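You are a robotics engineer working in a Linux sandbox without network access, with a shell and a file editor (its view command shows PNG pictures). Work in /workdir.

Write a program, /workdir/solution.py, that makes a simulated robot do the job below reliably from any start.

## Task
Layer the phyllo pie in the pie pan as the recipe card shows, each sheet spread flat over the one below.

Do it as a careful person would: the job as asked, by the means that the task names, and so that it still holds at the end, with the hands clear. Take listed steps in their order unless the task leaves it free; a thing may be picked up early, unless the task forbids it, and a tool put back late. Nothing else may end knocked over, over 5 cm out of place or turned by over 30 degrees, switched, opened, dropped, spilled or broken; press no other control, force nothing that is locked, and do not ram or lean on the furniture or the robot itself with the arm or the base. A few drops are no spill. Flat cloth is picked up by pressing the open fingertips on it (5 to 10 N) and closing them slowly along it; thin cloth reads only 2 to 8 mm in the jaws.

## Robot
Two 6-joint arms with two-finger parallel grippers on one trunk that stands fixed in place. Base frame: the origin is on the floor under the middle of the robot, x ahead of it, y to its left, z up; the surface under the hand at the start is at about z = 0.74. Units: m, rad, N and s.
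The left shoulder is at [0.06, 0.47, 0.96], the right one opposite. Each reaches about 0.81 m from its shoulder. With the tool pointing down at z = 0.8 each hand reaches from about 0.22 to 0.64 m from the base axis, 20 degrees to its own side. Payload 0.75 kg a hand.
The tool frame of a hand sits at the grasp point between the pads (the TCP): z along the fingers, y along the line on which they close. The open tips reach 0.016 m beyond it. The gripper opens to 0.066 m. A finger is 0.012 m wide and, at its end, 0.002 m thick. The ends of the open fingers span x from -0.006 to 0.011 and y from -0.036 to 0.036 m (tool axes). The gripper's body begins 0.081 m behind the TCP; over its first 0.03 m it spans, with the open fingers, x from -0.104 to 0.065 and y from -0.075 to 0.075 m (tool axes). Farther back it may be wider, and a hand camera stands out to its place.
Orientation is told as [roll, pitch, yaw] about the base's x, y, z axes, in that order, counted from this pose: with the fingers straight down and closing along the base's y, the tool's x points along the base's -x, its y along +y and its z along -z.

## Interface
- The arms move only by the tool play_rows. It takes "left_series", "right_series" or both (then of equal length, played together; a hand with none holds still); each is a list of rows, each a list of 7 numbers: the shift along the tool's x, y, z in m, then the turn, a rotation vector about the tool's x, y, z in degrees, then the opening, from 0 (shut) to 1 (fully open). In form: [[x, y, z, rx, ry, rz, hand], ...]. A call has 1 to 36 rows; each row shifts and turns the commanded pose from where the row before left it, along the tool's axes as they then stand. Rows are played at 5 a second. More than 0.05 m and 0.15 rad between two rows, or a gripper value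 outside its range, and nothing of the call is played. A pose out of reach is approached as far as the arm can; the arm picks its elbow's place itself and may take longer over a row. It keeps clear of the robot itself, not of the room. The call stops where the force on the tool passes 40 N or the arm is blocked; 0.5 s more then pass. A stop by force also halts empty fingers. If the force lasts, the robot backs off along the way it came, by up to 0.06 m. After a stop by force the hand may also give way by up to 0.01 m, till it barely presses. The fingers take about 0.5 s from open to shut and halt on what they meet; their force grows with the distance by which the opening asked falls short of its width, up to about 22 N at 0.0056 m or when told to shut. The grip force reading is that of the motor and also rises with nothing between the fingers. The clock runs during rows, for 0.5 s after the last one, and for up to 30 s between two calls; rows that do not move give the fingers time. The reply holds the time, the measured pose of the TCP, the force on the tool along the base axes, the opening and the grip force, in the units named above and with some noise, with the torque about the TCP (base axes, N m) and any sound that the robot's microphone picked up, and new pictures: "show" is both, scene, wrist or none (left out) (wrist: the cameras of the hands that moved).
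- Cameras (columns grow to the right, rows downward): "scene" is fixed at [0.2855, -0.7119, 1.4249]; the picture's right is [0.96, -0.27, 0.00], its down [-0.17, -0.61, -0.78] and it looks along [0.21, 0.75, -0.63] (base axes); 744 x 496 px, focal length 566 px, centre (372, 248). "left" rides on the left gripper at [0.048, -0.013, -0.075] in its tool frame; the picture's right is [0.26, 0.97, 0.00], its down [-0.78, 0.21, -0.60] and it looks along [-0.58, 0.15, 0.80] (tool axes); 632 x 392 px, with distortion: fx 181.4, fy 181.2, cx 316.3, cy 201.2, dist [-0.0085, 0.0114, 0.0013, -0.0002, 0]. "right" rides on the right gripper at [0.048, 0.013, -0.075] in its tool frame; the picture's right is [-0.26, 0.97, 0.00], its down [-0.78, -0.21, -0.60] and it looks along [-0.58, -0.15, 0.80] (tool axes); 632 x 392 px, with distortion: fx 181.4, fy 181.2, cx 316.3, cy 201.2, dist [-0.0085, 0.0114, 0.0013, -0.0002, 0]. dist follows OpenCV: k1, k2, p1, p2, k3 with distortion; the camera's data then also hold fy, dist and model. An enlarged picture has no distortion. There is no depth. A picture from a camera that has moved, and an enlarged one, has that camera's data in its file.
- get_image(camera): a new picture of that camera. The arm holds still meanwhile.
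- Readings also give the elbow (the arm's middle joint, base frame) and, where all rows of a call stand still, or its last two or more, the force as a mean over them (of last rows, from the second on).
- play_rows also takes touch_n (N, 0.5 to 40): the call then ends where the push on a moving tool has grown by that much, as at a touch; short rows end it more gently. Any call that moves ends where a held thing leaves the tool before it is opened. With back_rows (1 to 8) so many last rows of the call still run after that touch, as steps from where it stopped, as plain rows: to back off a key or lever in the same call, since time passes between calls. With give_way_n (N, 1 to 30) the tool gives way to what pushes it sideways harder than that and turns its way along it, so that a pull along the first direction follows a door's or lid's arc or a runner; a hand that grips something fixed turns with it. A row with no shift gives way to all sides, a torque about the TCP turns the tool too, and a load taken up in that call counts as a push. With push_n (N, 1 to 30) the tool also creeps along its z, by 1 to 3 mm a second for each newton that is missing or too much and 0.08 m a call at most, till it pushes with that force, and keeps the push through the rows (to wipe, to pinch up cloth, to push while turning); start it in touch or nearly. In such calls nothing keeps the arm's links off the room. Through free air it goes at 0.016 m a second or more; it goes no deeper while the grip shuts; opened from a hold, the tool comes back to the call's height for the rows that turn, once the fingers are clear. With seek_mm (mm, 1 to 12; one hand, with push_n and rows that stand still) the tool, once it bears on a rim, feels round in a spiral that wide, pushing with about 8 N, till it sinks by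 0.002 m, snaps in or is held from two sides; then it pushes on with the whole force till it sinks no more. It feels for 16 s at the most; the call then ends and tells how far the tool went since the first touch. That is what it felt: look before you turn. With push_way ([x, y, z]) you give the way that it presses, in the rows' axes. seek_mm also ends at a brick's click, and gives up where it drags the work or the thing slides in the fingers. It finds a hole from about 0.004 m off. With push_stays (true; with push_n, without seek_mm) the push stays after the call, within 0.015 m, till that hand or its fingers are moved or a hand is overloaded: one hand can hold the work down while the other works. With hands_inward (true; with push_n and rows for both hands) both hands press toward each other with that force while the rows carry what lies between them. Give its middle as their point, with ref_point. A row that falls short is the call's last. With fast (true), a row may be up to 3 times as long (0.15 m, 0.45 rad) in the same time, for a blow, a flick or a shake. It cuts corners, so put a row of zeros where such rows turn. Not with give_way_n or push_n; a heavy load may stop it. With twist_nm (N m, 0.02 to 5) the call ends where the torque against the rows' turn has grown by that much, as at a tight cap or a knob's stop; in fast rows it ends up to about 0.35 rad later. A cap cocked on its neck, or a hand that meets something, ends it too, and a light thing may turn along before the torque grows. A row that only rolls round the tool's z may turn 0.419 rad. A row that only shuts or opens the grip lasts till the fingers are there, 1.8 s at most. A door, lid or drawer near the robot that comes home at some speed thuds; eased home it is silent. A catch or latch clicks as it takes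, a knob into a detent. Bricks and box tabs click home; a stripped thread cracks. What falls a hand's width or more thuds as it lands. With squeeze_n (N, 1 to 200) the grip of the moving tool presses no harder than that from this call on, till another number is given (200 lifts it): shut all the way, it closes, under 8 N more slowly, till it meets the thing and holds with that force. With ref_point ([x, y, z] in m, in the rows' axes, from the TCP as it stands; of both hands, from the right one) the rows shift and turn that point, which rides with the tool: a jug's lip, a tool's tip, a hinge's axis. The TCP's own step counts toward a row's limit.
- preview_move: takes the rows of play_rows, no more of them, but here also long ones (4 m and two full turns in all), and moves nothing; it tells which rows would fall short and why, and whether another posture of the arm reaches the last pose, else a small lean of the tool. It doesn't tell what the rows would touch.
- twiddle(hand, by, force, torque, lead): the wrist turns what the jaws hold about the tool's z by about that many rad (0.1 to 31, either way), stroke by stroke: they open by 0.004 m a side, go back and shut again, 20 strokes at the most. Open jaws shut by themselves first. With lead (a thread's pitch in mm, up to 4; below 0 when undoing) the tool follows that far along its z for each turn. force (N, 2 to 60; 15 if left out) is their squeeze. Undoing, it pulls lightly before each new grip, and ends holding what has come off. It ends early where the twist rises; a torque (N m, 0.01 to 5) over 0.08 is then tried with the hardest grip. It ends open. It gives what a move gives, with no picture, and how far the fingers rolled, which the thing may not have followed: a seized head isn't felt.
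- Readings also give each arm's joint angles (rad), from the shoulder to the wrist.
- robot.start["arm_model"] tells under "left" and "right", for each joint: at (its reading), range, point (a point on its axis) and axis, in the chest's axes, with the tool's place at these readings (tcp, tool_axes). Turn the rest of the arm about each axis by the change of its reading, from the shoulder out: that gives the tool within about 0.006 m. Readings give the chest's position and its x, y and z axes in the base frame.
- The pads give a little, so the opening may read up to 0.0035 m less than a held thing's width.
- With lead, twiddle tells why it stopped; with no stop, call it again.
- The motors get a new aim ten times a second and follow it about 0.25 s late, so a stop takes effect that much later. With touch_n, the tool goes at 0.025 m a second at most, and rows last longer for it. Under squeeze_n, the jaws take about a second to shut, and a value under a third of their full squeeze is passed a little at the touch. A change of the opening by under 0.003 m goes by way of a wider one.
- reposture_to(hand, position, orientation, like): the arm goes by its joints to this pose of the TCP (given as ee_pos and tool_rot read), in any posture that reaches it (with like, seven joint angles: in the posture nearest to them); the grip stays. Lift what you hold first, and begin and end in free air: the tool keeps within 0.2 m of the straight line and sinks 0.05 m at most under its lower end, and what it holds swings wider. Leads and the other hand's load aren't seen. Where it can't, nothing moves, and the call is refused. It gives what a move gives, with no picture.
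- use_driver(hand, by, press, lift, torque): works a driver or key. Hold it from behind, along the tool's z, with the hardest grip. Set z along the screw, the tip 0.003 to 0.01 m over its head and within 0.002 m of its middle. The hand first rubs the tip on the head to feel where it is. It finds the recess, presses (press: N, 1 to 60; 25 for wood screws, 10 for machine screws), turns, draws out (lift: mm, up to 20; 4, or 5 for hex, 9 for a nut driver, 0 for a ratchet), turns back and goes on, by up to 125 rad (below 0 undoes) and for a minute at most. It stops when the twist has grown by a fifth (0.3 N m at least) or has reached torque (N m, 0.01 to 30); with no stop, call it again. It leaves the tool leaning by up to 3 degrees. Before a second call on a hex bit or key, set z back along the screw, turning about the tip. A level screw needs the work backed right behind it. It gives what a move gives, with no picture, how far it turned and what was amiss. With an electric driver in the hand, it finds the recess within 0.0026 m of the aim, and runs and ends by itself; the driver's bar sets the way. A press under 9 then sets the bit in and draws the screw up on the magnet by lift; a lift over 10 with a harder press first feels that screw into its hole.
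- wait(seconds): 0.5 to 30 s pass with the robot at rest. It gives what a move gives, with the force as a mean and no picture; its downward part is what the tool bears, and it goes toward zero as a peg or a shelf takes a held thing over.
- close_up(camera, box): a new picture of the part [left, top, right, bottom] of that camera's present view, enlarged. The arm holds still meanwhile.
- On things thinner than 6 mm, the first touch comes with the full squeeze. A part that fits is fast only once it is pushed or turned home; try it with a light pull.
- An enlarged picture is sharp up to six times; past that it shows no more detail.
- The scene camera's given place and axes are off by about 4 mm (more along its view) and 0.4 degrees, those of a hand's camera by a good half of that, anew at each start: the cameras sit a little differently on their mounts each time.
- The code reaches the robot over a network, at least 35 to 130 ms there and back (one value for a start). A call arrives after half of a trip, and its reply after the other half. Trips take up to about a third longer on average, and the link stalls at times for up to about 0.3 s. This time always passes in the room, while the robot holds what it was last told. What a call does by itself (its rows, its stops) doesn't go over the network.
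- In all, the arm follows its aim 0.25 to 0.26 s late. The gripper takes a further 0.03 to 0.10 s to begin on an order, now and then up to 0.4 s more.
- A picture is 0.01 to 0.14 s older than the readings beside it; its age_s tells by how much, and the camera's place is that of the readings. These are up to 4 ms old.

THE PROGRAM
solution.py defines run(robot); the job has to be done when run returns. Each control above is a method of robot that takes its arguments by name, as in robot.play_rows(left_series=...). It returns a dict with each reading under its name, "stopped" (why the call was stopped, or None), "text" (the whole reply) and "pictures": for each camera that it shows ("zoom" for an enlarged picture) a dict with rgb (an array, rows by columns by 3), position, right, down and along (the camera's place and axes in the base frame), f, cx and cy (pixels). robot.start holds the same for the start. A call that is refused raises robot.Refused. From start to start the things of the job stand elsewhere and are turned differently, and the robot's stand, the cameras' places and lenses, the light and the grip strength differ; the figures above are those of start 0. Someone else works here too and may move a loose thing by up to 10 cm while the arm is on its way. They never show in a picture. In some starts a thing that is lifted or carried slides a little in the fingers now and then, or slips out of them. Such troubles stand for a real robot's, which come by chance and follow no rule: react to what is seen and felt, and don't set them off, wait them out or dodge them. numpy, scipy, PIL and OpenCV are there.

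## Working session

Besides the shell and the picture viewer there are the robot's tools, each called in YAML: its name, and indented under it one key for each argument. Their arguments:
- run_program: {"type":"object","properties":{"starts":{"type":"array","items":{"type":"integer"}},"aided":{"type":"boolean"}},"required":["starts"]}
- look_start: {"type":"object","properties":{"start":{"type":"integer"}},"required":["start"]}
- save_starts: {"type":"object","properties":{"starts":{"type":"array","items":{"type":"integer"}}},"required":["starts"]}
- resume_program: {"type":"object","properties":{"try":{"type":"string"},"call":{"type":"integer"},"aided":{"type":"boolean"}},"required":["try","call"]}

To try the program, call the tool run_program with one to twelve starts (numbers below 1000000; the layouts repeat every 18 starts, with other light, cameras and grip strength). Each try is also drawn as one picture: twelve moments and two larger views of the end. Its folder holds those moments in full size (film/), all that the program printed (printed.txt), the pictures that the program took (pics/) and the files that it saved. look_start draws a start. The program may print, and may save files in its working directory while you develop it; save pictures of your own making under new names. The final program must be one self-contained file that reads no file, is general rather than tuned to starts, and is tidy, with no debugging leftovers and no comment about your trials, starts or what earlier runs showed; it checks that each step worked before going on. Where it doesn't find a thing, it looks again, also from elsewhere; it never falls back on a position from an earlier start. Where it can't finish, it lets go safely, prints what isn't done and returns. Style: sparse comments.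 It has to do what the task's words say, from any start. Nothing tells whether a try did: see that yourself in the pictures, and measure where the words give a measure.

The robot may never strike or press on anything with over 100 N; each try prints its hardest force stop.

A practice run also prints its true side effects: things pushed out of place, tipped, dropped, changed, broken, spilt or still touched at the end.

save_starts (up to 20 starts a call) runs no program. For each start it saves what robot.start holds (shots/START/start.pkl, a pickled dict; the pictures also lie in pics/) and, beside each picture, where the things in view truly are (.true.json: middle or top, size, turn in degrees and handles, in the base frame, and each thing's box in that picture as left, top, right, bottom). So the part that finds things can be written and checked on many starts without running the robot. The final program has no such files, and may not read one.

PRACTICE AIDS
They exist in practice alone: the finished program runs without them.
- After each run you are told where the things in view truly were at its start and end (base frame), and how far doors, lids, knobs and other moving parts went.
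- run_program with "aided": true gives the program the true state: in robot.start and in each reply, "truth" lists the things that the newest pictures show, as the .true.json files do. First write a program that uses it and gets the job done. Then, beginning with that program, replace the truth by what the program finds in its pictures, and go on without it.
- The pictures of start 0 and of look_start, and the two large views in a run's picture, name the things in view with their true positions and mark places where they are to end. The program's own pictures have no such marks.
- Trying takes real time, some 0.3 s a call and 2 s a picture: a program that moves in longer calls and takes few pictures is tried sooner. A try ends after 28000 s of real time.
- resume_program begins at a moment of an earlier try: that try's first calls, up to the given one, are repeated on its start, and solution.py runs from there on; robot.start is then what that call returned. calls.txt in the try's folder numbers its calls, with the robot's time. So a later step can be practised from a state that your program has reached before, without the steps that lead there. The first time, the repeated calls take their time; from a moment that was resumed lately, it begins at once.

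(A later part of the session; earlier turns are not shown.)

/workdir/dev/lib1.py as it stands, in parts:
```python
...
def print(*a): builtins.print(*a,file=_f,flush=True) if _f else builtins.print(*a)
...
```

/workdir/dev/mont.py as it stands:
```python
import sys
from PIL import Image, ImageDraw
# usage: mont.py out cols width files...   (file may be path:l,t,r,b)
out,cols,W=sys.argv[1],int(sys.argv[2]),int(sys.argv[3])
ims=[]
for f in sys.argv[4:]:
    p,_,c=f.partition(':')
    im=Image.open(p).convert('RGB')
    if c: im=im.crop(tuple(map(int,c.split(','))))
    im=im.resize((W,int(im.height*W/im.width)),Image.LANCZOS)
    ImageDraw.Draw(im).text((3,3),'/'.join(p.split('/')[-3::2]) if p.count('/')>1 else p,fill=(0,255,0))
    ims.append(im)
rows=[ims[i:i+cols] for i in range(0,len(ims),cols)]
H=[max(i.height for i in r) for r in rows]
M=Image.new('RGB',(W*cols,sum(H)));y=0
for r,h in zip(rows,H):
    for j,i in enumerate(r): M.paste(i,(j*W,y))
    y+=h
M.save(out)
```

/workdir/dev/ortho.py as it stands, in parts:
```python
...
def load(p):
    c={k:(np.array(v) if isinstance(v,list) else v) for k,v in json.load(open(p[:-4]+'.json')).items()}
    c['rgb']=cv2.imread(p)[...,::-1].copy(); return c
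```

View /workdir/runs/014_start14/film.png

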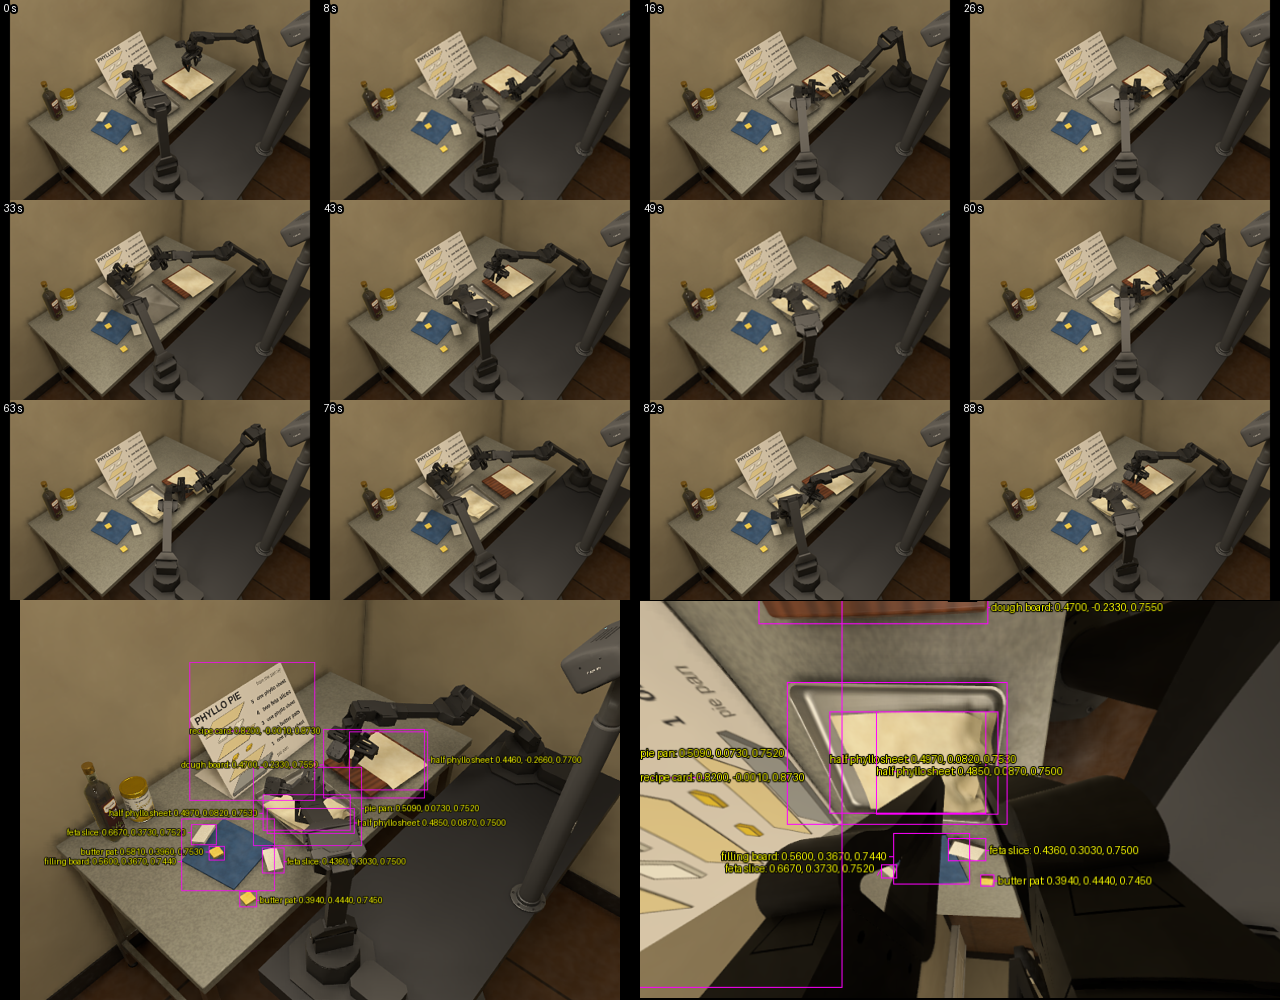

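```bash
cd /workdir; d=runs/014_start14/pics; python dev/mont.py /tmp/m.png 3 620 $d/010_left.png $d/011_left.png $d/013_right.png $d/013_scene.png $d/015_scene.png $d/016_scene.png $d/017_left.png $d/017_right.png $d/034_right.png; for s in 9 10 13; do echo == $s; grep -v "fit [LR]" runs/014_start$s/log.txt | cut -c1-200; done
```

```text
== 9
jump l t=2.0 err=[-1. -1. -9.] rot=1.7 q=[ 33. -10.   0. 126.  40.  30.  34.]
   fit scoop (-15, 45) 1.52
   fit hold (0, 50) 3.21
jump r t=3.9 err=[-0. -1. -3.] rot=0.5 q=[ 71.  29.   0.  93. -47.  74.  29.]
 r t=5.9 p=[ 0.33  -0.109  0.785] err=[-2. -0. -2.] rot=0.6 F=[-1.6, -4.3, 2.3] w=0.0657 q=[-51.  64.  40.]
 r t=8.1 p=[ 0.36  -0.122  0.812] err=[-0.  0. -1.] rot=0.2 F=[2.2, 5.1, -2.9] w=0.0657 q=[-52.  63.  36.]
     pile [ 320 -162  765] [ 283 -336  763] -12 1.0 | [ 327 -127  767] [ 290 -302  764] -12 1.0 | [340 -97 795] [ 297 -267  770] -12 1.0
 r t=9.7 p=[ 0.357 -0.154  0.811] err=[ 1.  1. -1.] rot=0.4 F=[1.7, 5.0, -2.9] w=0.0657 q=[-59.  46.  31.]
     pile [ 320 -162  764] [ 283 -336  764] -12 1.0 | [ 328 -128  764] [ 290 -302  764] -12 1.0 | [343 -97 798] [ 298 -268  778] -12 1.0
 r t=11.7 p=[ 0.336 -0.149  0.796] err=[ 2.  0. -1.] rot=0.4 F=[-0.3, 1.4, 1.9] w=0.0018 q=[-60.  46.  36.]
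     pile [ 319 -162  767] [ 282 -336  765] -12 1.0 | [ 326 -128  766] [ 289 -302  765] -12 1.0 | [346 -99 805] [ 298 -268  780] -12 1.0
 r t=12.9 p=[ 0.345 -0.151  0.826] err=[ 1.  1. -1.] rot=0.3 F=[0.4, -0.8, -3.8] w=0.0018 q=[-57.  48.  30.]
     pile [ 320 -162  761] [ 282 -335  761] -12 1.0 | [ 328 -127  758] [ 289 -301  761] -12 1.0 | [ 355 -101  835] [ 304 -268  806] -12 0.98
   A rel [-15.  50.  21.]
   fit take (35, -85, 20) 1.05
 l t=16.1 p=[ 0.39  -0.074  0.838] err=[ 0.  2. -4.] rot=0.5 F=[-5.4, 5.1, 2.3] w=0.066 q=[80. 66. 14.]
 l t=19.6 p=[ 0.374 -0.112  0.829] err=[-0. -2. -0.] rot=0.4 F=[-5.4, 4.6, 2.5] w=0.0018 q=[80. 63. 18.]
     pile [ 320 -162  760] [ 282 -335  761] -12 1.0 | [ 329 -127  756] [ 289 -300  761] -12 1.0 | [ 358 -101  838] [ 301 -265  805] -13 0.96
   fit B (15, 50) 1.44
 r t=23.3 p=[ 0.344 -0.252  0.813] err=[2. 0. 0.] rot=0.4 F=[2.9, 4.0, -3.5] w=0.0652 q=[-85.  33.  44.]
     pile [ 320 -161  760] [ 282 -335  761] -12 1.0 | [ 328 -127  757] [ 289 -300  760] -12 1.0 | [ 359 -102  840] [ 305 -261  808] -14 0.97
 r t=25.3 p=[ 0.32  -0.25   0.803] err=[2. 1. 1.] rot=0.3 F=[1.2, 0.6, 0.9] w=0.0012 q=[-87.  34.  51.]
     pile [ 320 -162  760] [ 282 -335  761] -12 1.0 | [ 328 -127  757] [ 289 -300  760] -12 1.0 | [ 358 -101  838] [ 308 -253  822] -18 0.98
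   half 0.0650853892062011
lift t=28.8 | l err=[ 2. -1.  2.] w=0.0018 q=[70. 45. 78.] | r err=[ 3. -1.  2.] w=0.0012 q=[-23.  55. -42.]
     pile [ 320 -161  760] [ 282 -335  761] -12 1.0 | [ 328 -127  757] [ 289 -300  760] -13 1.0 | [ 455 -138 1035] [ 406 -275 1043] -23 0.75
carry t=32.3 | l err=[ 1. -1. -1.] w=0.0018 q=[67. 76. 77.] | r err=[ 5.  3. -1.] w=0.0012 q=[-28.  56. -53.]
     hang [[109, 79, 286], [92, -70, 282], [213, -95, 80], [175, 74, 56]] top 150/-7 bot 175/13 open 0.44
lay t=38.0 | l err=[-1.  0. -0.] w=0.0018 q=[113.  24. -16.] | r err=[ 2. -1. -2.] w=0.0012 q=[ -0.  71. -53.]
     laid [[-116, 71, 47], [-96, -60, 65], [96, -104, 0], [118, 69, 27]] top 134/9 bot 176/-7 open 0.9
out t=42.4 | l err=[ 2. -2.  5.] w=0.02 q=[56. 29. 44.] | r err=[ 2.  0. -2.] w=0.0195 q=[ -0. 100. -53.]
     END [[-112, 80, 50], [-140, -70, 13], [96, -104, 0], [120, 72, 0]] top 157/-11 bot 177/-8 open 0.99
       short [-21, -1, -5, -3, -18, -3] mid [-9. -5.] yaw -5
jump l t=43.6 err=[ 0. -1. -8.] rot=1.3 q=[ 33. -10.   0. 126.  41.  30.  34.]
   fit scoop (-15, 45) 1.52
   fit hold (0, 50) 2.88
jump r t=45.9 err=[ -1.  -3. -12.] rot=2.0 q=[ 71.  25.   0. 102. -47.  71.  32.]
 r t=47.9 p=[ 0.322 -0.143  0.784] err=[-2. -1. -3.] rot=0.5 F=[-0.7, -3.4, 2.2] w=0.0658 q=[-53.  61.  45.]
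 r t=50.1 p=[ 0.353 -0.152  0.811] err=[ 1.  4. -2.] rot=0.5 F=[2.0, 4.2, -4.4] w=0.0658 q=[-54.  60.  40.]
     pile [ 319 -161  764] [ 282 -335  762] -12 1.0 | [ 337 -126  790] [ 288 -296  769] -15 1.0 | [379 125 794] [353 -25 757] -4 0.99
 r t=51.7 p=[ 0.348 -0.185  0.813] err=[-0.  3.  1.] rot=0.5 F=[2.2, 4.0, -4.4] w=0.0658 q=[-62.  44.  35.]
     pile [ 320 -161  762] [ 282 -335  762] -12 1.0 | [ 340 -127  795] [ 289 -296  778] -15 1.0 | [379 125 794] [353 -25 757] -4 0.99
 r t=53.8 p=[ 0.328 -0.183  0.798] err=[ 2. -0.  1.] rot=0.5 F=[0.2, 0.3, 1.5] w=0.0016 q=[-64.  44.  40.]
     pile [ 319 -161  766] [ 281 -335  766] -12 1.0 | [ 334 -128  797] [ 294 -298  785] -12 1.0 | [379 125 794] [353 -25 757] -4 0.99
 r t=55.0 p=[ 0.336 -0.183  0.825] err=[ 0.  2. -3.] rot=0.5 F=[-0.4, -0.4, -4.1] w=0.0016 q=[-60.  46.  34.]
     pile [ 320 -162  761] [ 282 -335  762] -12 1.0 | [ 349 -130  829] [ 300 -299  807] -12 0.98 | [379 125 794] [353 -25 757] -4 0.99
   A rel [-12.  54.  17.]
   fit take (35, -85, 20) -0.15
 l t=58.3 p=[ 0.381 -0.105  0.832] err=[-2. -0. -4.] rot=0.6 F=[-5.4, 5.6, 1.9] w=0.0658 q=[80. 63. 17.]
   MSG left hand out of reach, approached as far as the arm can: row 4 (row 4: joint 2 at its end (1 is at the shoulder); short by 0.007 m and 0.0 rad)
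 l t=59.8 p=[ 0.372 -0.132  0.825] err=[3. 7. 2.] rot=0.3 F=[-6.8, 7.8, 2.2] w=0.0658 q=[80. 61. 22.]
     pile [ 321 -162  761] [ 283 -335  762] -12 1.0 | [ 351 -130  833] [ 299 -297  807] -12 0.98 | [379 125 794] [353 -25 757] -4 0.99
   fit B (15, 50) 0.71
 r t=63.4 p=[ 0.34  -0.279  0.813] err=[1. 2. 1.] rot=0.2 F=[1.7, 3.3, -3.3] w=0.066 q=[-94.  31.  50.]
     pile [ 319 -163  762] [ 283 -338  763] -12 1.0 | [ 312 -171  782] [ 322 -347  788] 2 1.0 | [379 125 794] [353 -25 757] -4 0.99
 r t=65.5 p=[ 0.316 -0.281  0.803] err=[ 2. -1.  1.] rot=0.3 F=[0.9, 1.2, 1.4] w=0.0014 q=[-96.  33.  57.]
     pile [ 319 -163  763] [ 283 -338  763] -12 1.0 | [ 313 -172  786] [ 319 -346  797] 1 1.0 | [379 125 794] [353 -25 757] -4 0.99
   half 0.06441599024811748
lift t=68.9 | l err=[-0.  5.  2.] w=0.0 q=[79. 37. 57.] | r err=[1. 5. 3.] w=0.0014 q=[-21.  54. -46.]
     pile [ 319 -164  760] [ 283 -338  761] -12 1.0 | [ 369 -196  998] [ 458 -319 1026] -27 0.15 | [379 125 794] [353 -25 757] -4 0.99
carry t=72.4 | l err=[5. 9. 3.] w=0.0 q=[67. 77. 78.] | r err=[ 4. -2. -1.] w=0.0014 q=[-28.  55. -52.]
     hang [[39, 5, 223], [138, -62, 274], [196, -39, 47], [64, -108, 19]] top 130/56 bot 152/117 open 0.22
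lay t=78.3 | l err=[2. 8. 3.] w=0.0 q=[112.  24. -16.] | r err=[ 0.  1. -1.] w=0.0013 q=[ -0.  72. -52.]
     laid [[-101, 48, 30], [-92, -114, 39], [-50, 31, 6], [18, -66, 1]] top 163/3 bot 119/-145 open 0.46
out t=82.7 | l err=[4. 5. 5.] w=0.02 q=[56. 30. 43.] | r err=[ 2.  3. -1.] w=0.0198 q=[  0. 102. -53.]
     END [[-124, 87, 45], [-142, -69, 20], [94, -93, 0], [111, 85, 0]] top 159/-6 bot 178/-5 open 1.0
       short [-19, 0, -3, -3, -13, -4] mid [-15.   3.] yaw -3
jump l t=83.8 err=[ 1. -0. -9.] rot=1.3 q=[ 33. -10.   0. 126.  41.  30.  34.]
== 10
jump l t=1.8 err=[ 1.  1. -9.] rot=1.6 q=[ 32. -10.   0. 125.  40.  31.  34.]
   fit scoop (-15, 45) 1.52
   fit hold (0, 50) 3.72
jump r t=3.6 err=[-1. -4. -7.] rot=1.1 q=[ 64.  40.   0.  73. -45.  80.  22.]
 r t=5.6 p=[ 0.404 -0.085  0.783] err=[-1.  1. -3.] rot=0.6 F=[-3.1, -4.5, 2.2] w=0.066 q=[-47.  71.  30.]
 r t=7.8 p=[ 0.43  -0.102  0.812] err=[-0.  2. -1.] rot=0.3 F=[4.6, 5.2, -3.2] w=0.066 q=[-48.  70.  27.]
     pile [ 387 -138  766] [ 329 -307  764] -19 1.0 | [ 398 -105  767] [ 341 -274  765] -19 1.0 | [413 -76 792] [ 351 -240  769] -19 1.0
 r t=9.4 p=[ 0.423 -0.136  0.812] err=[ 0. -1. -0.] rot=0.6 F=[3.6, 4.3, -3.3] w=0.066 q=[-52.  52.  22.]
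     pile [ 387 -138  764] [ 329 -307  764] -19 1.0 | [ 398 -105  764] [ 341 -274  764] -19 1.0 | [416 -76 797] [ 352 -241  778] -19 1.0
 r t=11.4 p=[ 0.402 -0.13   0.796] err=[ 1. -2. -1.] rot=0.3 F=[0.9, 0.5, 2.1] w=0.0016 q=[-54.  51.  27.]
     pile [ 387 -138  763] [ 330 -307  763] -19 1.0 | [ 399 -106  763] [ 341 -274  764] -19 1.0 | [415 -78 801] [ 351 -242  783] -18 1.0
 r t=12.7 p=[ 0.411 -0.129  0.827] err=[0. 2. 0.] rot=0.3 F=[-0.2, 1.3, -2.9] w=0.0016 q=[-51.  53.  21.]
     pile [ 387 -138  763] [ 330 -307  764] -19 1.0 | [ 399 -106  762] [ 341 -274  764] -19 1.0 | [426 -78 835] [ 352 -236  807] -20 0.98
   A rel [-18.  51.  20.]
   fit take (20, -85, 10) -0.88
   MSG left hand out of reach, approached as far as the arm can: row 11 (row 11: joint 2 at its end (1 is at the shoulder); short by 0.011 m and 0.0 rad)
 l t=15.6 p=[ 0.463 -0.034  0.854] err=[ 5. 18. 20.] rot=0.8 F=[-8.1, 6.0, 3.0] w=0.0662 q=[83. 76.  1.]
   MSG left hand out of reach, approached as far as the arm can: row 4 (row 4: joint 2 at its end (1 is at the shoulder); short by 0.01 m and 0.0 rad)
 l t=17.0 p=[ 0.446 -0.058  0.852] err=[ 9. 27. 24.] rot=0.6 F=[-6.1, 4.3, 1.9] w=0.0662 q=[84. 74.  1.]
   resync None
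     pile [ 387 -138  763] [ 330 -307  763] -19 1.0 | [ 399 -106  762] [ 341 -274  764] -19 1.0 | [427 -77 837] [ 351 -233  806] -20 0.97
   fit B (15, 50) 2.27
 r t=20.6 p=[ 0.393 -0.226  0.813] err=[ 1. -0.  0.] rot=0.4 F=[2.0, 3.4, -2.6] w=0.0661 q=[-72.  37.  33.]
     pile [ 387 -138  766] [ 329 -307  764] -19 1.0 | [ 398 -105  768] [ 341 -274  765] -19 1.0 | [402 -69 771] [ 356 -237  803] -19 1.0
 r t=22.6 p=[ 0.369 -0.223  0.803] err=[ 1. -2.  1.] rot=0.2 F=[0.6, 0.1, 1.2] w=0.001 q=[-73.  38.  39.]
     pile [ 387 -138  765] [ 329 -307  764] -19 1.0 | [ 398 -106  764] [ 341 -274  765] -19 1.0 | [401 -68 764] [ 361 -224  815] -23 1.0
   half 0.08289258166842796
lift t=26.1 | l err=[ 2.  3. 15.] w=0.0 q=[77. 45. 42.] | r err=[3. 1. 4.] w=0.001 q=[-25.  60. -35.]
     pile [ 387 -139  763] [ 330 -307  763] -19 1.0 | [ 399 -106  761] [ 341 -274  763] -19 1.0 | [ 469 -105  955] [ 453 -259 1041] -76 0.14
carry t=29.4 | l err=[1. 4. 5.] w=0.0 q=[86. 72. 62.] | r err=[ 2. -1. -1.] w=0.0012 q=[-52.  48. -30.]
     hang [[54, 36, 163], [93, -90, 273], [221, -171, 101], [98, -132, -1]] top 172/17 bot 164/72 open 0.19
lay t=35.1 | l err=[ 3. -2.  3.] w=0.0 q=[80. 46. -9.] | r err=[ 1. -0. -0.] w=0.0012 q=[ -4.  78. -43.]
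     laid [[-9, 42, 0], [-98, -80, 52], [-10, -74, 55], [10, -134, -4]] top 159/-36 bot 87/-161 open 0.52
out t=40.2 | l err=[ 2. -1.  4.] w=0.0201 q=[60. 58. 16.] | r err=[ 4. -1.  0.] w=0.0195 q=[ -4.  97. -44.]
     END [[8, 49, 0], [-100, -58, 42], [-5, -66, 58], [8, -134, -4]] top 158/-45 bot 93/-169 open 0.54
       short [-20, -85, -59, -146, -170, -160] mid [-22. -52.] yaw -64
jump l t=41.5 err=[ 0. -1. -8.] rot=1.4 q=[ 33. -10.   0. 126.  40.  30.  34.]
   fit scoop (-15, 45) 1.52
   fit hold (0, 50) 3.37
jump r t=43.5 err=[ -1.  -3. -17.] rot=2.5 q=[ 63.  36.   0.  84. -46.  76.  25.]
 r t=45.5 p=[ 0.391 -0.119  0.784] err=[-2.  1. -3.] rot=0.6 F=[-1.4, -4.0, 2.1] w=0.066 q=[-50.  66.  35.]
 r t=47.6 p=[ 0.419 -0.138  0.811] err=[-0. -0. -1.] rot=0.5 F=[2.2, 4.9, -4.0] w=0.066 q=[-50.  65.  31.]
     pile [ 386 -138  766] [ 329 -307  766] -19 1.0 | [ 403 -109  792] [ 340 -273  769] -19 1.0 | [548 133 744] [428  40 786] -71 0.54
 r t=49.4 p=[ 0.412 -0.17   0.811] err=[-1. -1. -1.] rot=0.4 F=[1.6, 4.1, -2.8] w=0.066 q=[-57.  48.  27.]
     pile [ 387 -138  764] [ 329 -307  764] -19 1.0 | [ 405 -109  795] [ 341 -274  777] -19 1.0 | [548 133 744] [428  40 786] -71 0.54
 r t=51.5 p=[ 0.391 -0.163  0.796] err=[ 1. -2. -1.] rot=0.5 F=[0.7, 0.8, 2.6] w=0.0017 q=[-58.  48.  31.]
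     pile [ 387 -139  765] [ 329 -307  764] -19 1.0 | [ 408 -112  804] [ 339 -273  780] -19 1.0 | [548 133 744] [428  40 786] -71 0.54
 r t=52.7 p=[ 0.402 -0.164  0.827] err=[ 2.  1. -0.] rot=0.4 F=[1.3, -0.4, -3.2] w=0.0017 q=[-55.  50.  25.]
     pile [ 388 -139  763] [ 330 -307  764] -19 1.0 | [ 421 -113  836] [ 343 -269  804] -20 0.98 | [548 133 744] [428  40 786] -71 0.54
   A rel [-15.  53.  21.]
   fit take (35, -75, 10) -1.16
   MSG left hand out of reach, approached as far as the arm can: row 13 (row 13: joint 2 at its end (1 is at the shoulder); short by 0.012 m and 0.0 rad)
 l t=56.0 p=[ 0.448 -0.08   0.847] err=[-0.  8.  6.] rot=0.6 F=[-5.6, 4.9, 2.7] w=0.0663 q=[79. 67. 22.]
   MSG left hand out of reach, approached as far as the arm can: row 1 (row 1: joint 2 at its end (1 is at the shoulder); short by 0.009 m and 0.0 rad)
 l t=56.8 p=[ 0.445 -0.084  0.842] err=[18. 32. 12.] rot=0.7 F=[-0.1, 0.9, -0.2] w=0.0663 q=[80. 66. 21.]
   resync None
     pile [ 388 -139  763] [ 330 -307  764] -19 1.0 | [ 421 -113  838] [ 343 -267  804] -21 0.98 | [548 133 744] [428  40 786] -71 0.54
   fit B (15, 50) 2.14
 r t=60.4 p=[ 0.385 -0.26   0.813] err=[1. 0. 1.] rot=0.4 F=[2.2, 2.9, -3.1] w=0.0658 q=[-76.  36.  38.]
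     pile [ 387 -138  766] [ 329 -307  764] -19 1.0 | [ 398 -117  782] [ 352 -287  788] -16 1.0 | [548 133 744] [428  40 786] -71 0.54
 r t=62.5 p=[ 0.361 -0.257  0.803] err=[ 2. -2.  1.] rot=0.4 F=[1.2, 0.9, 1.0] w=0.001 q=[-78.  37.  44.]
     pile [ 387 -138  767] [ 329 -307  764] -19 1.0 | [ 395 -118  781] [ 355 -286  800] -17 1.0 | [548 133 744] [428  40 786] -71 0.54
   half 0.08590373849746838
lift t=65.9 | l err=[-1.  0. 19.] w=0.0 q=[66. 40. 51.] | r err=[3. 0. 2.] w=0.001 q=[-25.  58. -36.]
     pile [ 387 -139  763] [ 330 -307  763] -19 1.0 | [ 440 -158  969] [ 444 -322 1022] -56 0.16 | [548 133 744] [428  40 786] -71 0.54
carry t=69.3 | l err=[2. 2. 9.] w=0.0 q=[79. 69. 64.] | r err=[ 2. -0. -2.] w=0.001 q=[-52.  47. -28.]
     hang [[11, -24, 183], [114, -116, 262], [230, -94, 57], [70, -137, 0]] top 159/48 bot 175/105 open 0.29
lay t=74.9 | l err=[ 2. -3.  7.] w=0.0 q=[84. 39. -8.] | r err=[ 2.  0. -1.] w=0.001 q=[ -4.  78. -44.]
     laid [[-54, -33, 52], [-91, -111, 34], [-62, -73, 72], [34, -144, -4]] top 88/-25 bot 141/-127 open 0.34
out t=80.0 | l err=[ 0. -2.  8.] w=0.0199 q=[58. 51. 22.] | r err=[ 5. -1. -0.] w=0.0194 q=[ -3.  97. -45.]
     END [[-36, 38, 2], [-143, -65, 45], [-28, -78, 48], [-37, -131, -4]] top 155/-46 bot 75/170 open 0.46
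       short [-23, -103, -73, -126, -175, -166] mid [-61. -59.] yaw -58
jump l t=81.2 err=[ 1.  0. -8.] rot=1.5 q=[ 32. -10.   0. 126.  40.  31.  33.]
== 13
jump l t=1.9 err=[ 1.  1. -9.] rot=1.5 q=[ 33. -10.   0. 126.  40.  30.  34.]
   fit scoop (-15, 45) 1.52
   fit hold (0, 50) 1.41
jump r t=3.9 err=[  1.  -3. -13.] rot=2.0 q=[ 73.  23.   0. 105. -56.  54.  18.]
 r t=5.9 p=[ 0.322 -0.08   0.785] err=[-2. -0. -2.] rot=0.7 F=[-1.1, -3.8, 2.5] w=0.0659 q=[-68.  46.  36.]
 r t=8.1 p=[ 0.354 -0.078  0.812] err=[-1.  2. -1.] rot=0.3 F=[0.4, 0.0, -3.0] w=0.0659 q=[-67.  45.  29.]
     pile [ 338 -133  768] [ 387 -304  766] 16 1.0 | [ 334 -100  788] [ 377 -270  768] 16 1.0 | [328 -65 795] [ 367 -235  770] 15 1.0
 r t=9.7 p=[ 0.367 -0.108  0.811] err=[ 1.  1. -1.] rot=0.2 F=[2.2, 4.9, -4.0] w=0.0659 q=[-75.  28.  21.]
     pile [ 338 -133  766] [ 387 -304  765] 16 1.0 | [337 -99 796] [ 378 -271  776] 16 1.0 | [328 -65 796] [ 369 -236  779] 15 1.0
 r t=11.7 p=[ 0.348 -0.115  0.798] err=[3. 0. 1.] rot=0.4 F=[0.6, 1.6, 3.2] w=0.002 q=[-81.  28.  29.]
     pile [ 339 -133  753] [ 387 -305  753] 16 1.0 | [ 339 -103  805] [ 383 -273  790] 19 1.0 | [326 -70 803] [ 373 -239  789] 18 1.0
 r t=12.9 p=[ 0.354 -0.11   0.827] err=[1. 3. 0.] rot=0.6 F=[0.4, -0.5, -3.2] w=0.002 q=[-72.  29.  17.]
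     pile [ 338 -134  750] [ 387 -305  751] 16 1.0 | [343 -97 833] [ 386 -267  812] 19 0.96 | [339 -61 839] [ 382 -232  820] 18 0.95
   A rel [-13.  51.  24.]
   fit take (35, -85, 30) 0.5
 l t=15.6 p=[ 0.361 -0.023  0.848] err=[-1.  1. -5.] rot=0.4 F=[-2.6, 3.6, 2.5] w=0.066 q=[103.  40.  -2.]
 l t=19.4 p=[ 0.362 -0.06   0.834] err=[ 1. -0. -1.] rot=0.4 F=[-2.6, 3.9, 1.4] w=0.0016 q=[103.  37.   1.]
     pile [ 338 -134  750] [ 387 -305  751] 16 1.0 | [345 -96 835] [ 374 -265  799] 18 0.97 | [350 -60 846] [ 372 -231  811] 17 0.95
   fit B (0, 50) 0.65
 r t=23.1 p=[ 0.409 -0.198  0.812] err=[ 1.  2. -1.] rot=0.4 F=[2.6, 3.0, -4.0] w=0.0655 q=[-96.  21.  32.]
     pile [ 337 -134  751] [ 386 -305  752] 16 1.0 | [ 325 -129  788] [ 404 -285  797] 26 1.0 | [350 -61 846] [ 373 -229  814] 16 0.96
 r t=25.1 p=[ 0.385 -0.207  0.802] err=[ 1. -1. -1.] rot=0.3 F=[3.4, 2.6, 0.7] w=0.0016 q=[-104.   22.   44.]
     pile [ 337 -134  750] [ 387 -305  751] 16 1.0 | [ 326 -129  794] [ 400 -284  808] 24 0.99 | [350 -61 846] [ 375 -223  828] 13 0.95
   half 0.06559995106703363
lift t=28.7 | l err=[-1. -2.  2.] w=0.0016 q=[51. 34. 99.] | r err=[1. 3. 1.] w=0.0016 q=[-15.  55. -59.]
     pile [ 338 -134  749] [ 387 -305  751] 16 1.0 | [ 388 -132 1025] [ 483 -245 1018] 14 0.17 | [ 449  -42 1029] [ 465 -174 1047] -8 0.46
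carry t=31.9 | l err=[ 1. -0.  0.] w=0.0016 q=[58. 82. 68.] | r err=[ 3.  3. -2.] w=0.0016 q=[-45.  39. -39.]
     hang [[17, -82, 241], [133, -139, 248], [205, -95, 48], [82, -38, 21]] top 130/64 bot 138/65 open 0.29
lay t=37.3 | l err=[ 1. -1.  2.] w=0.0016 q=[119.  27. -33.] | r err=[ 2. -0. -2.] w=0.0016 q=[-11.  70. -47.]
     laid [[-159, -1, 26], [-113, -78, 19], [89, -99, 0], [67, 72, 10]] top 90/31 bot 173/7 open 0.75
out t=42.3 | l err=[ 1. -2.  4.] w=0.0201 q=[49. 36. 41.] | r err=[5. 1. 0.] w=0.0201 q=[-10.  89. -50.]
     END [[-115, 81, 25], [-127, -53, 39], [98, -106, 0], [123, 70, 0]] top 135/-5 bot 178/-8 open 0.94
       short [-43, 0, -2, -8, -15, -19] mid [-5. -2.] yaw -8
jump l t=43.4 err=[-5.  3. -8.] rot=1.5 q=[ 33. -11.   0. 127.  40.  30.  34.]
   fit scoop (-15, 45) 1.52
   fit hold (0, 50) 0.79
jump r t=46.0 err=[ -2.  -1. -11.] rot=1.7 q=[ 67.  14.   0. 120. -63.  46.  21.]
 r t=48.0 p=[ 0.34  -0.15   0.785] err=[-2. -1. -2.] rot=0.5 F=[-1.3, -3.0, 1.3] w=0.0658 q=[-82.  40.  46.]
 r t=50.2 p=[ 0.373 -0.146  0.812] err=[ 0.  2. -1.] rot=0.2 F=[-0.3, 0.7, -3.1] w=0.0658 q=[-78.  39.  36.]
     pile [ 338 -134  749] [ 387 -305  751] 16 1.0 | [297 185 770] [334  94 755] 5 0.88 | [342 252 770] [320 119 782] -12 0.95
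 r t=51.8 p=[ 0.385 -0.176  0.813] err=[0. 1. 1.] rot=0.3 F=[2.9, 5.0, -3.1] w=0.0658 q=[-93.  22.  32.]
     pile [ 338 -134  749] [ 387 -305  751] 16 1.0 | [297 185 770] [334  94 755] 5 0.88 | [342 252 770] [320 119 782] -12 0.95
 r t=53.8 p=[ 0.364 -0.184  0.797] err=[ 1. -0. -0.] rot=0.5 F=[0.5, -0.7, 2.3] w=0.0 q=[-102.   23.   44.]
     pile [ 338 -134  749] [ 387 -305  751] 16 1.0 | [297 185 770] [334  94 755] 5 0.88 | [342 252 770] [320 119 782] -12 0.95
 r t=55.1 p=[ 0.373 -0.179  0.828] err=[0. 3. 1.] rot=0.2 F=[-0.3, 1.2, -2.8] w=0.0 q=[-88.  23.  27.]
     pile [ 338 -134  749] [ 387 -305  751] 16 1.0 | [297 185 770] [334  94 755] 5 0.88 | [342 252 770] [320 119 782] -12 0.95
   A rel [ 57. 366. -46.]
   fit take (35, -75, 30) -1.97
 l t=57.6 p=[0.305 0.224 0.786] err=[-4.  3. -3.] rot=1.0 F=[-2.1, 1.3, 2.9] w=0.066 q=[125.  54. -44.]
 l t=61.2 p=[0.317 0.187 0.766] err=[-1. -2. -1.] rot=0.7 F=[-2.6, 1.8, 2.7] w=0.0033 q=[131.  54. -43.]
     pile [ 338 -134  749] [ 387 -305  751] 16 1.0 | [316 178 774] [353  90 755] 6 0.89 | [358 248 771] [339 115 782] -11 0.95
   fit B (15, 50) 0.91
 r t=68.2 p=[0.384 0.062 0.811] err=[ 1.  2. -2.] rot=0.3 F=[-2.3, -5.1, 1.8] w=0.0663 q=[-42.  26. -29.]
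     pile [ 338 -134  749] [ 387 -305  751] 16 1.0 | [316 178 774] [354  90 755] 6 0.89 | [358 247 771] [339 115 781] -11 0.95
 r t=70.2 p=[0.365 0.044 0.801] err=[ 2. -1. -1.] rot=0.8 F=[2.8, 6.7, -3.7] w=0.0001 q=[-49.  24. -21.]
     pile [ 338 -134  749] [ 387 -305  751] 16 1.0 | [316 178 774] [354  90 755] 6 0.89 | [358 247 771] [339 115 781] -11 0.95
   half 0.06480701611683921
lift t=73.8 | l err=[ 4. -2.  1.] w=0.0013 q=[66. 41. 71.] | r err=[-1.  3. -1.] w=0.0001 q=[-19.  54. -63.]
     pile [ 338 -134  749] [ 387 -305  751] 16 1.0 | [ 411  214 1023] [434 138 965] 88 0.12 | [441 281 818] [470 182 915] -45 0.46
carry t=75.9 | l err=[ 5. -3. -1.] w=0.0013 q=[56. 81. 71.] | r err=[-0.  4. -3.] w=0.0001 q=[-58.  41. -26.]
     hang [[118, 72, 271], [126, 4, 207], [10, -2, 19], [18, 141, 72]] top 94/6 bot 153/-3 open 0.46
lay t=81.2 | l err=[ 5. -3.  4.] w=0.0013 q=[124.  25. -35.] | r err=[ 1.  2. -3.] w=0.0001 q=[-12.  73. -42.]
     laid [[-92, 59, 45], [-107, 1, 15], [-131, 46, 30], [-106, 126, 12]] top 67/-14 bot 85/-17 open 0.18
out t=86.1 | l err=[ 3. -2.  3.] w=0.0196 q=[44. 33. 48.] | r err=[4. 3. 6.] w=0.0201 q=[-11.  91. -44.]
     END [[-86, 73, 53], [-104, -14, 17], [-130, 44, 26], [-94, 124, 13]] top 96/-12 bot 89/-25 open 0.18
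       short [-82, -89, -177, -177, -241, -161] mid [-104.   57.] yaw 107
jump l t=87.1 err=[-4.  4. -8.] rot=1.4 q=[ 32. -11.   0. 127.  41.  30.  34.]
```

View /tmp/m.png

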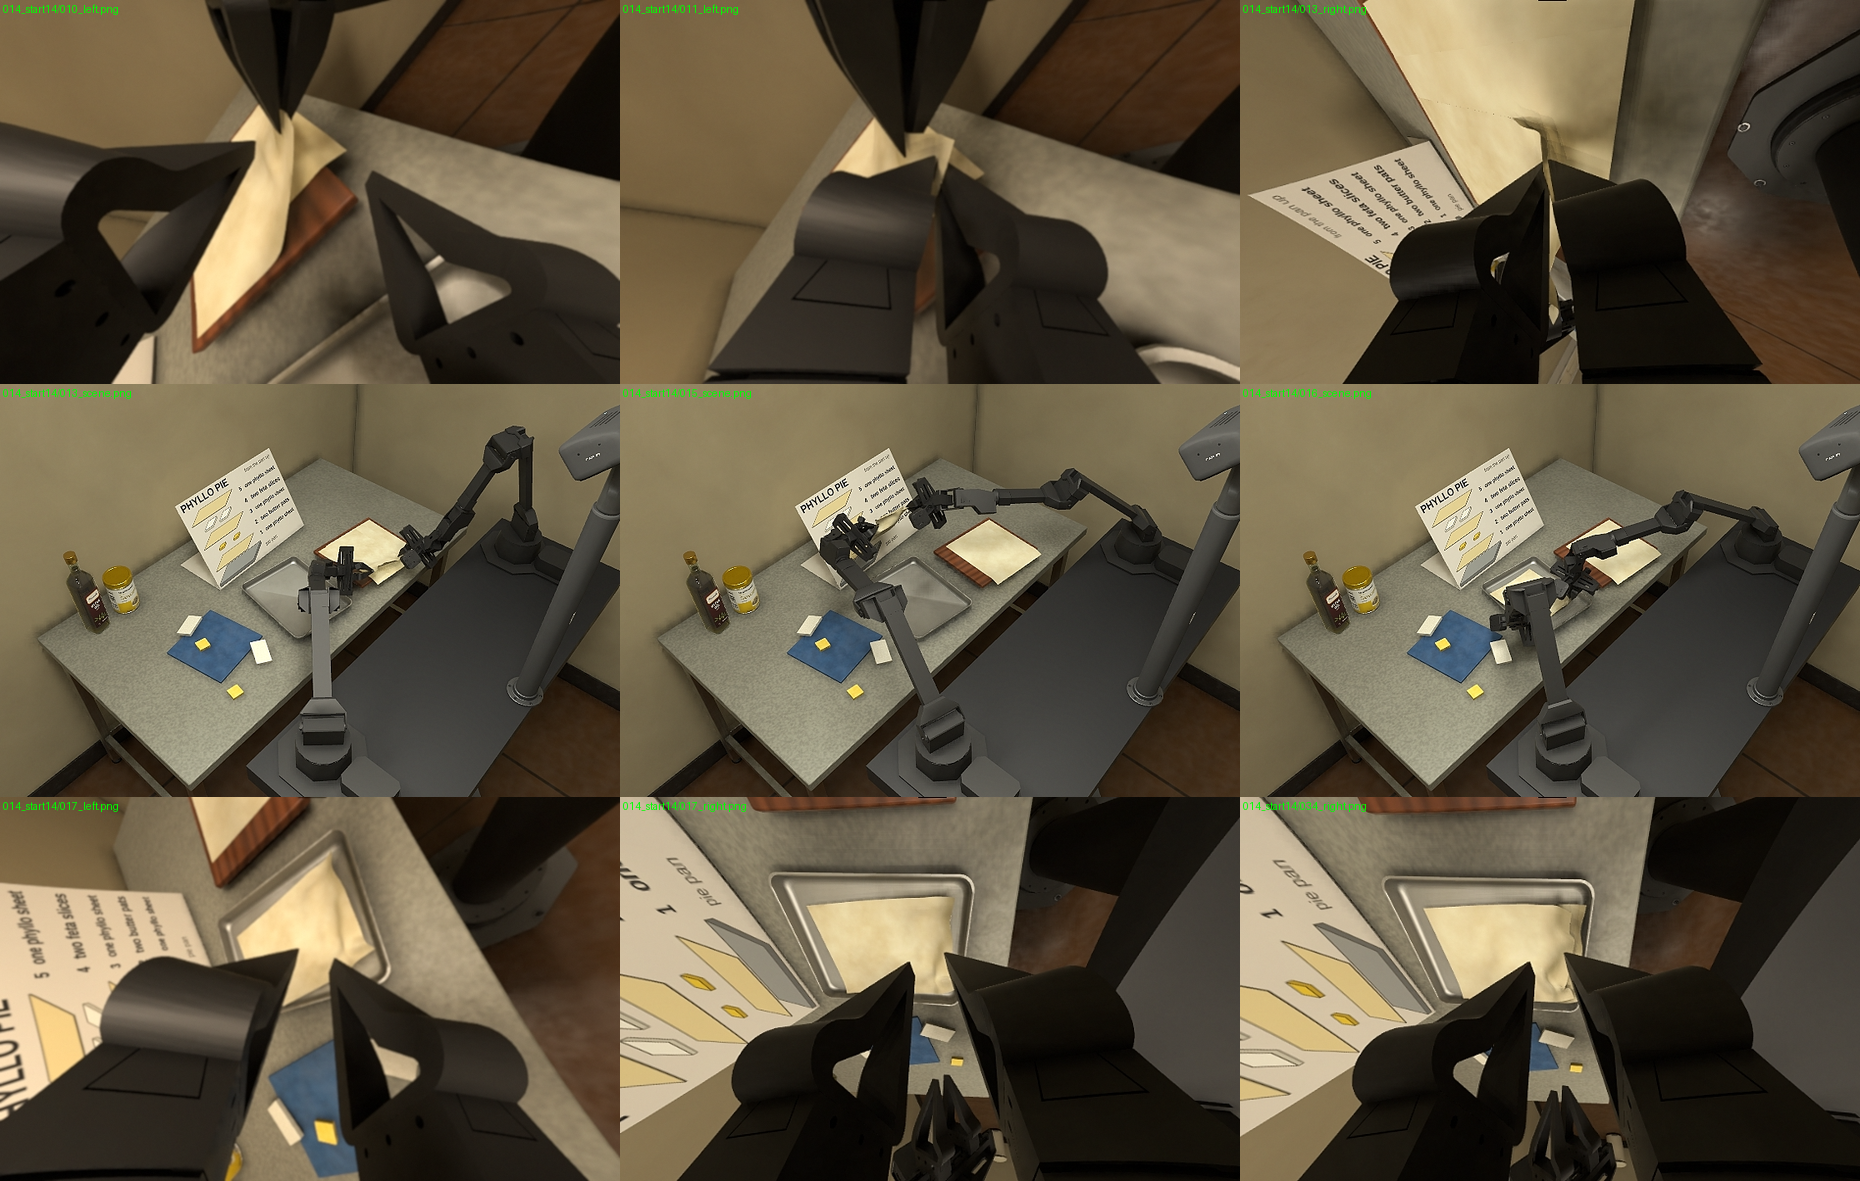

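```bash
cd /workdir; which gcc g++ cc clang; python -c "
import pickle,numpy as np
s=pickle.load(open('shots/0/start.pkl','rb'))
for h in ('left','right'):
    m=s['arm_model'][h]
    print(type(m), m.keys() if hasattr(m,'keys') else '')
    print(m)
"; cat dev/e7.py | head -50
```

```text
<class 'dict'> dict_keys(['at', 'range', 'point', 'axis', 'slides', 'tcp', 'tool_axes'])
{'at': [0.63286, 0.2426, 0.0, 1.55387, -0.0007, 1.36083, 0.62937], 'range': [[-3.05433, 3.05433], [-1.81514, 1.22173], [0.0, 0.0], [0.03491, 3.10669], [-3.05433, 3.05433], [-1.8326, 2.19911], [-3.05433, 3.05433]], 'point': [[0.06, 0.47, -0.0481], [0.06, 0.47, 0.0], [0.06, 0.47, 0.0], [0.1647, 0.3932, 0.2769], [0.3219, 0.2779, 0.2322], [0.4005, 0.2203, 0.2098], [0.3992, 0.2213, 0.1051]], 'axis': [[0.0, 0.0, -1.0], [0.5914, 0.8064, 0.0], [0.0, 0.0, 0.0], [0.5914, 0.8064, 0.0], [-0.7859, 0.5764, 0.2237], [0.5915, 0.8063, 0.0006], [0.0122, -0.0098, 0.9999]], 'slides': [False, False, False, False, False, False, False], 'tcp': [0.3981, 0.2222, 0.0101], 'tool_axes': [[-0.9999, 0.0027, 0.0115], [0.0028, 0.9999, 0.0097], [-0.0114, 0.0098, -0.9999]]}
<class 'dict'> dict_keys(['at', 'range', 'point', 'axis', 'slides', 'tcp', 'tool_axes'])
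{'at': [1.05907, 0.29042, 0.0, 1.20532, 0.00052, 1.66312, 1.05366], 'range': [[-3.05433, 3.05433], [-1.81514, 1.22173], [0.0, 0.0], [0.03491, 3.10669], [-3.05433, 3.05433], [-1.8326, 2.19911], [-3.05433, 3.05433]], 'point': [[0.06, -0.47, -0.048], [0.06, -0.47, 0.0], [0.06, -0.47, 0.0], [0.13, -0.3453, 0.2704], [0.2277, -0.1715, 0.2854], [0.2765, -0.0845, 0.2929], [0.2756, -0.0861, 0.1881]], 'axis': [[0.0, 0.0, 1.0], [-0.8719, 0.4897, 0.0], [0.0, 0.0, 0.0], [-0.8719, 0.4897, 0.0], [0.4884, 0.8694, 0.0749], [-0.8719, 0.4897, 0.0006], [-0.009, -0.0148, -0.9999]], 'slides': [False, False, False, False, False, False, False], 'tcp': [0.2748, -0.0875, 0.0931], 'tool_axes': [[-1.0, -0.0045, 0.0083], [-0.0046, 0.9999, -0.0148], [-0.0082, -0.0148, -0.9999]]}
def run(robot):
    b=Bot(robot); A=b.R; n=which(robot.start); pc,py=getpan(robot.start); pu=ee(py)
    al=rad({8:0,2:0,3:30,11:30,0:30}[n])
    b.L.jump([0.2,0.62,1.1],rpy2R([0,0,rad(40)]))
    b.last=robot.get_image(camera='scene'); b.last={**robot.start,**b.last}
    K0=sorted(sheets(robot.start),key=lambda k:-k[0][1])
    for i in range(2):
        k=min(sheets(b.last),key=lambda k:norm(k[0]-K0[i][0])); d=k[3]-k[0]; y=np.arctan2(d[1],d[0]); K=k[0]*[1,1,0]; u=ee(y); v=np.cross(UP,u)
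        R=edge(y+al,rad(45)); w=0.04
        def P(a,c,z,w): return tipR(K+a*u+c*v+z*UP,R,w)
        A.jump(P(-0.015,-0.012,0.88,w),R)
        A.go([(P(-0.012,-0.012,0.78,w),R,w/0.066),(P(-0.012,-0.012,0.752,w),R)],step=0.02,learn=0.7)
        A.go([(P(0.012,-0.012,0.752,w),R),(P(0.018,-0.012,0.78,w),R)],step=0.008); pile(b.last)
        A.go([(P(0.022,-0.089,0.78,w),R)],step=0.008)
        A.go([(P(0.022,-0.089,0.785,0),R,0,4),(None,None,0,2)],show='wrist'); pile(b.last)
        T=K+0.022*u-0.089*v
        R1=edge(y,rad(45),al)
        A.go([(tipR(T+0.01*u+0.82*UP,R),R),(tipR(T+0.05*u+0.92*UP,R1),R1),(tipR(T+0.12*u+1.02*UP,R1),R1)],step=0.02); rel(b.last,A.pose()[0]*[1,1,0],y,A.pose()[0],'hang')
        for j in range(2):
            b.last=robot.wait(seconds=0.7); rel(b.last,A.pose()[0]*[1,1,0],y,A.pose()[0],'hang')
        Tn=pc-0.10*pu
        for j,(s,h,ph) in enumerate([(0.21,0.27,30),(0.21,0.27,30),(0.21,0.235,30),(0.19,0.205,32),(0.16,0.17,35),(0.11,0.115,40),(0.05,0.06,45),(0.0,0.025,45)]):
            R2=edge(py,rad(ph),al); p=tipR(Tn+s*pu+(0.744+h)*UP,R2)
            A.go([(p,R2,0,3)],step=0.015,show='scene' if j in (1,4) else None); rel(b.last,pc,py,A.pose()[0])
        A.go([(None,None,0.4,3)])
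        A.go([(A.goal[0]-0.025*pu+0.012*UP,None),(A.goal[0]-0.025*pu+0.15*UP,None)],step=0.015,show='both'); rel(b.last,pc,py,Tn+0.744*UP,'END')which: no gcc in (/usr/local/sbin:/usr/local/bin:/usr/sbin:/usr/bin:/sbin:/bin)
which: no g++ in (/usr/local/sbin:/usr/local/bin:/usr/sbin:/usr/bin:/sbin:/bin)
which: no cc in (/usr/local/sbin:/usr/local/bin:/usr/sbin:/usr/bin:/sbin:/bin)
which: no clang in (/usr/local/sbin:/usr/local/bin:/usr/sbin:/usr/bin:/sbin:/bin)
```

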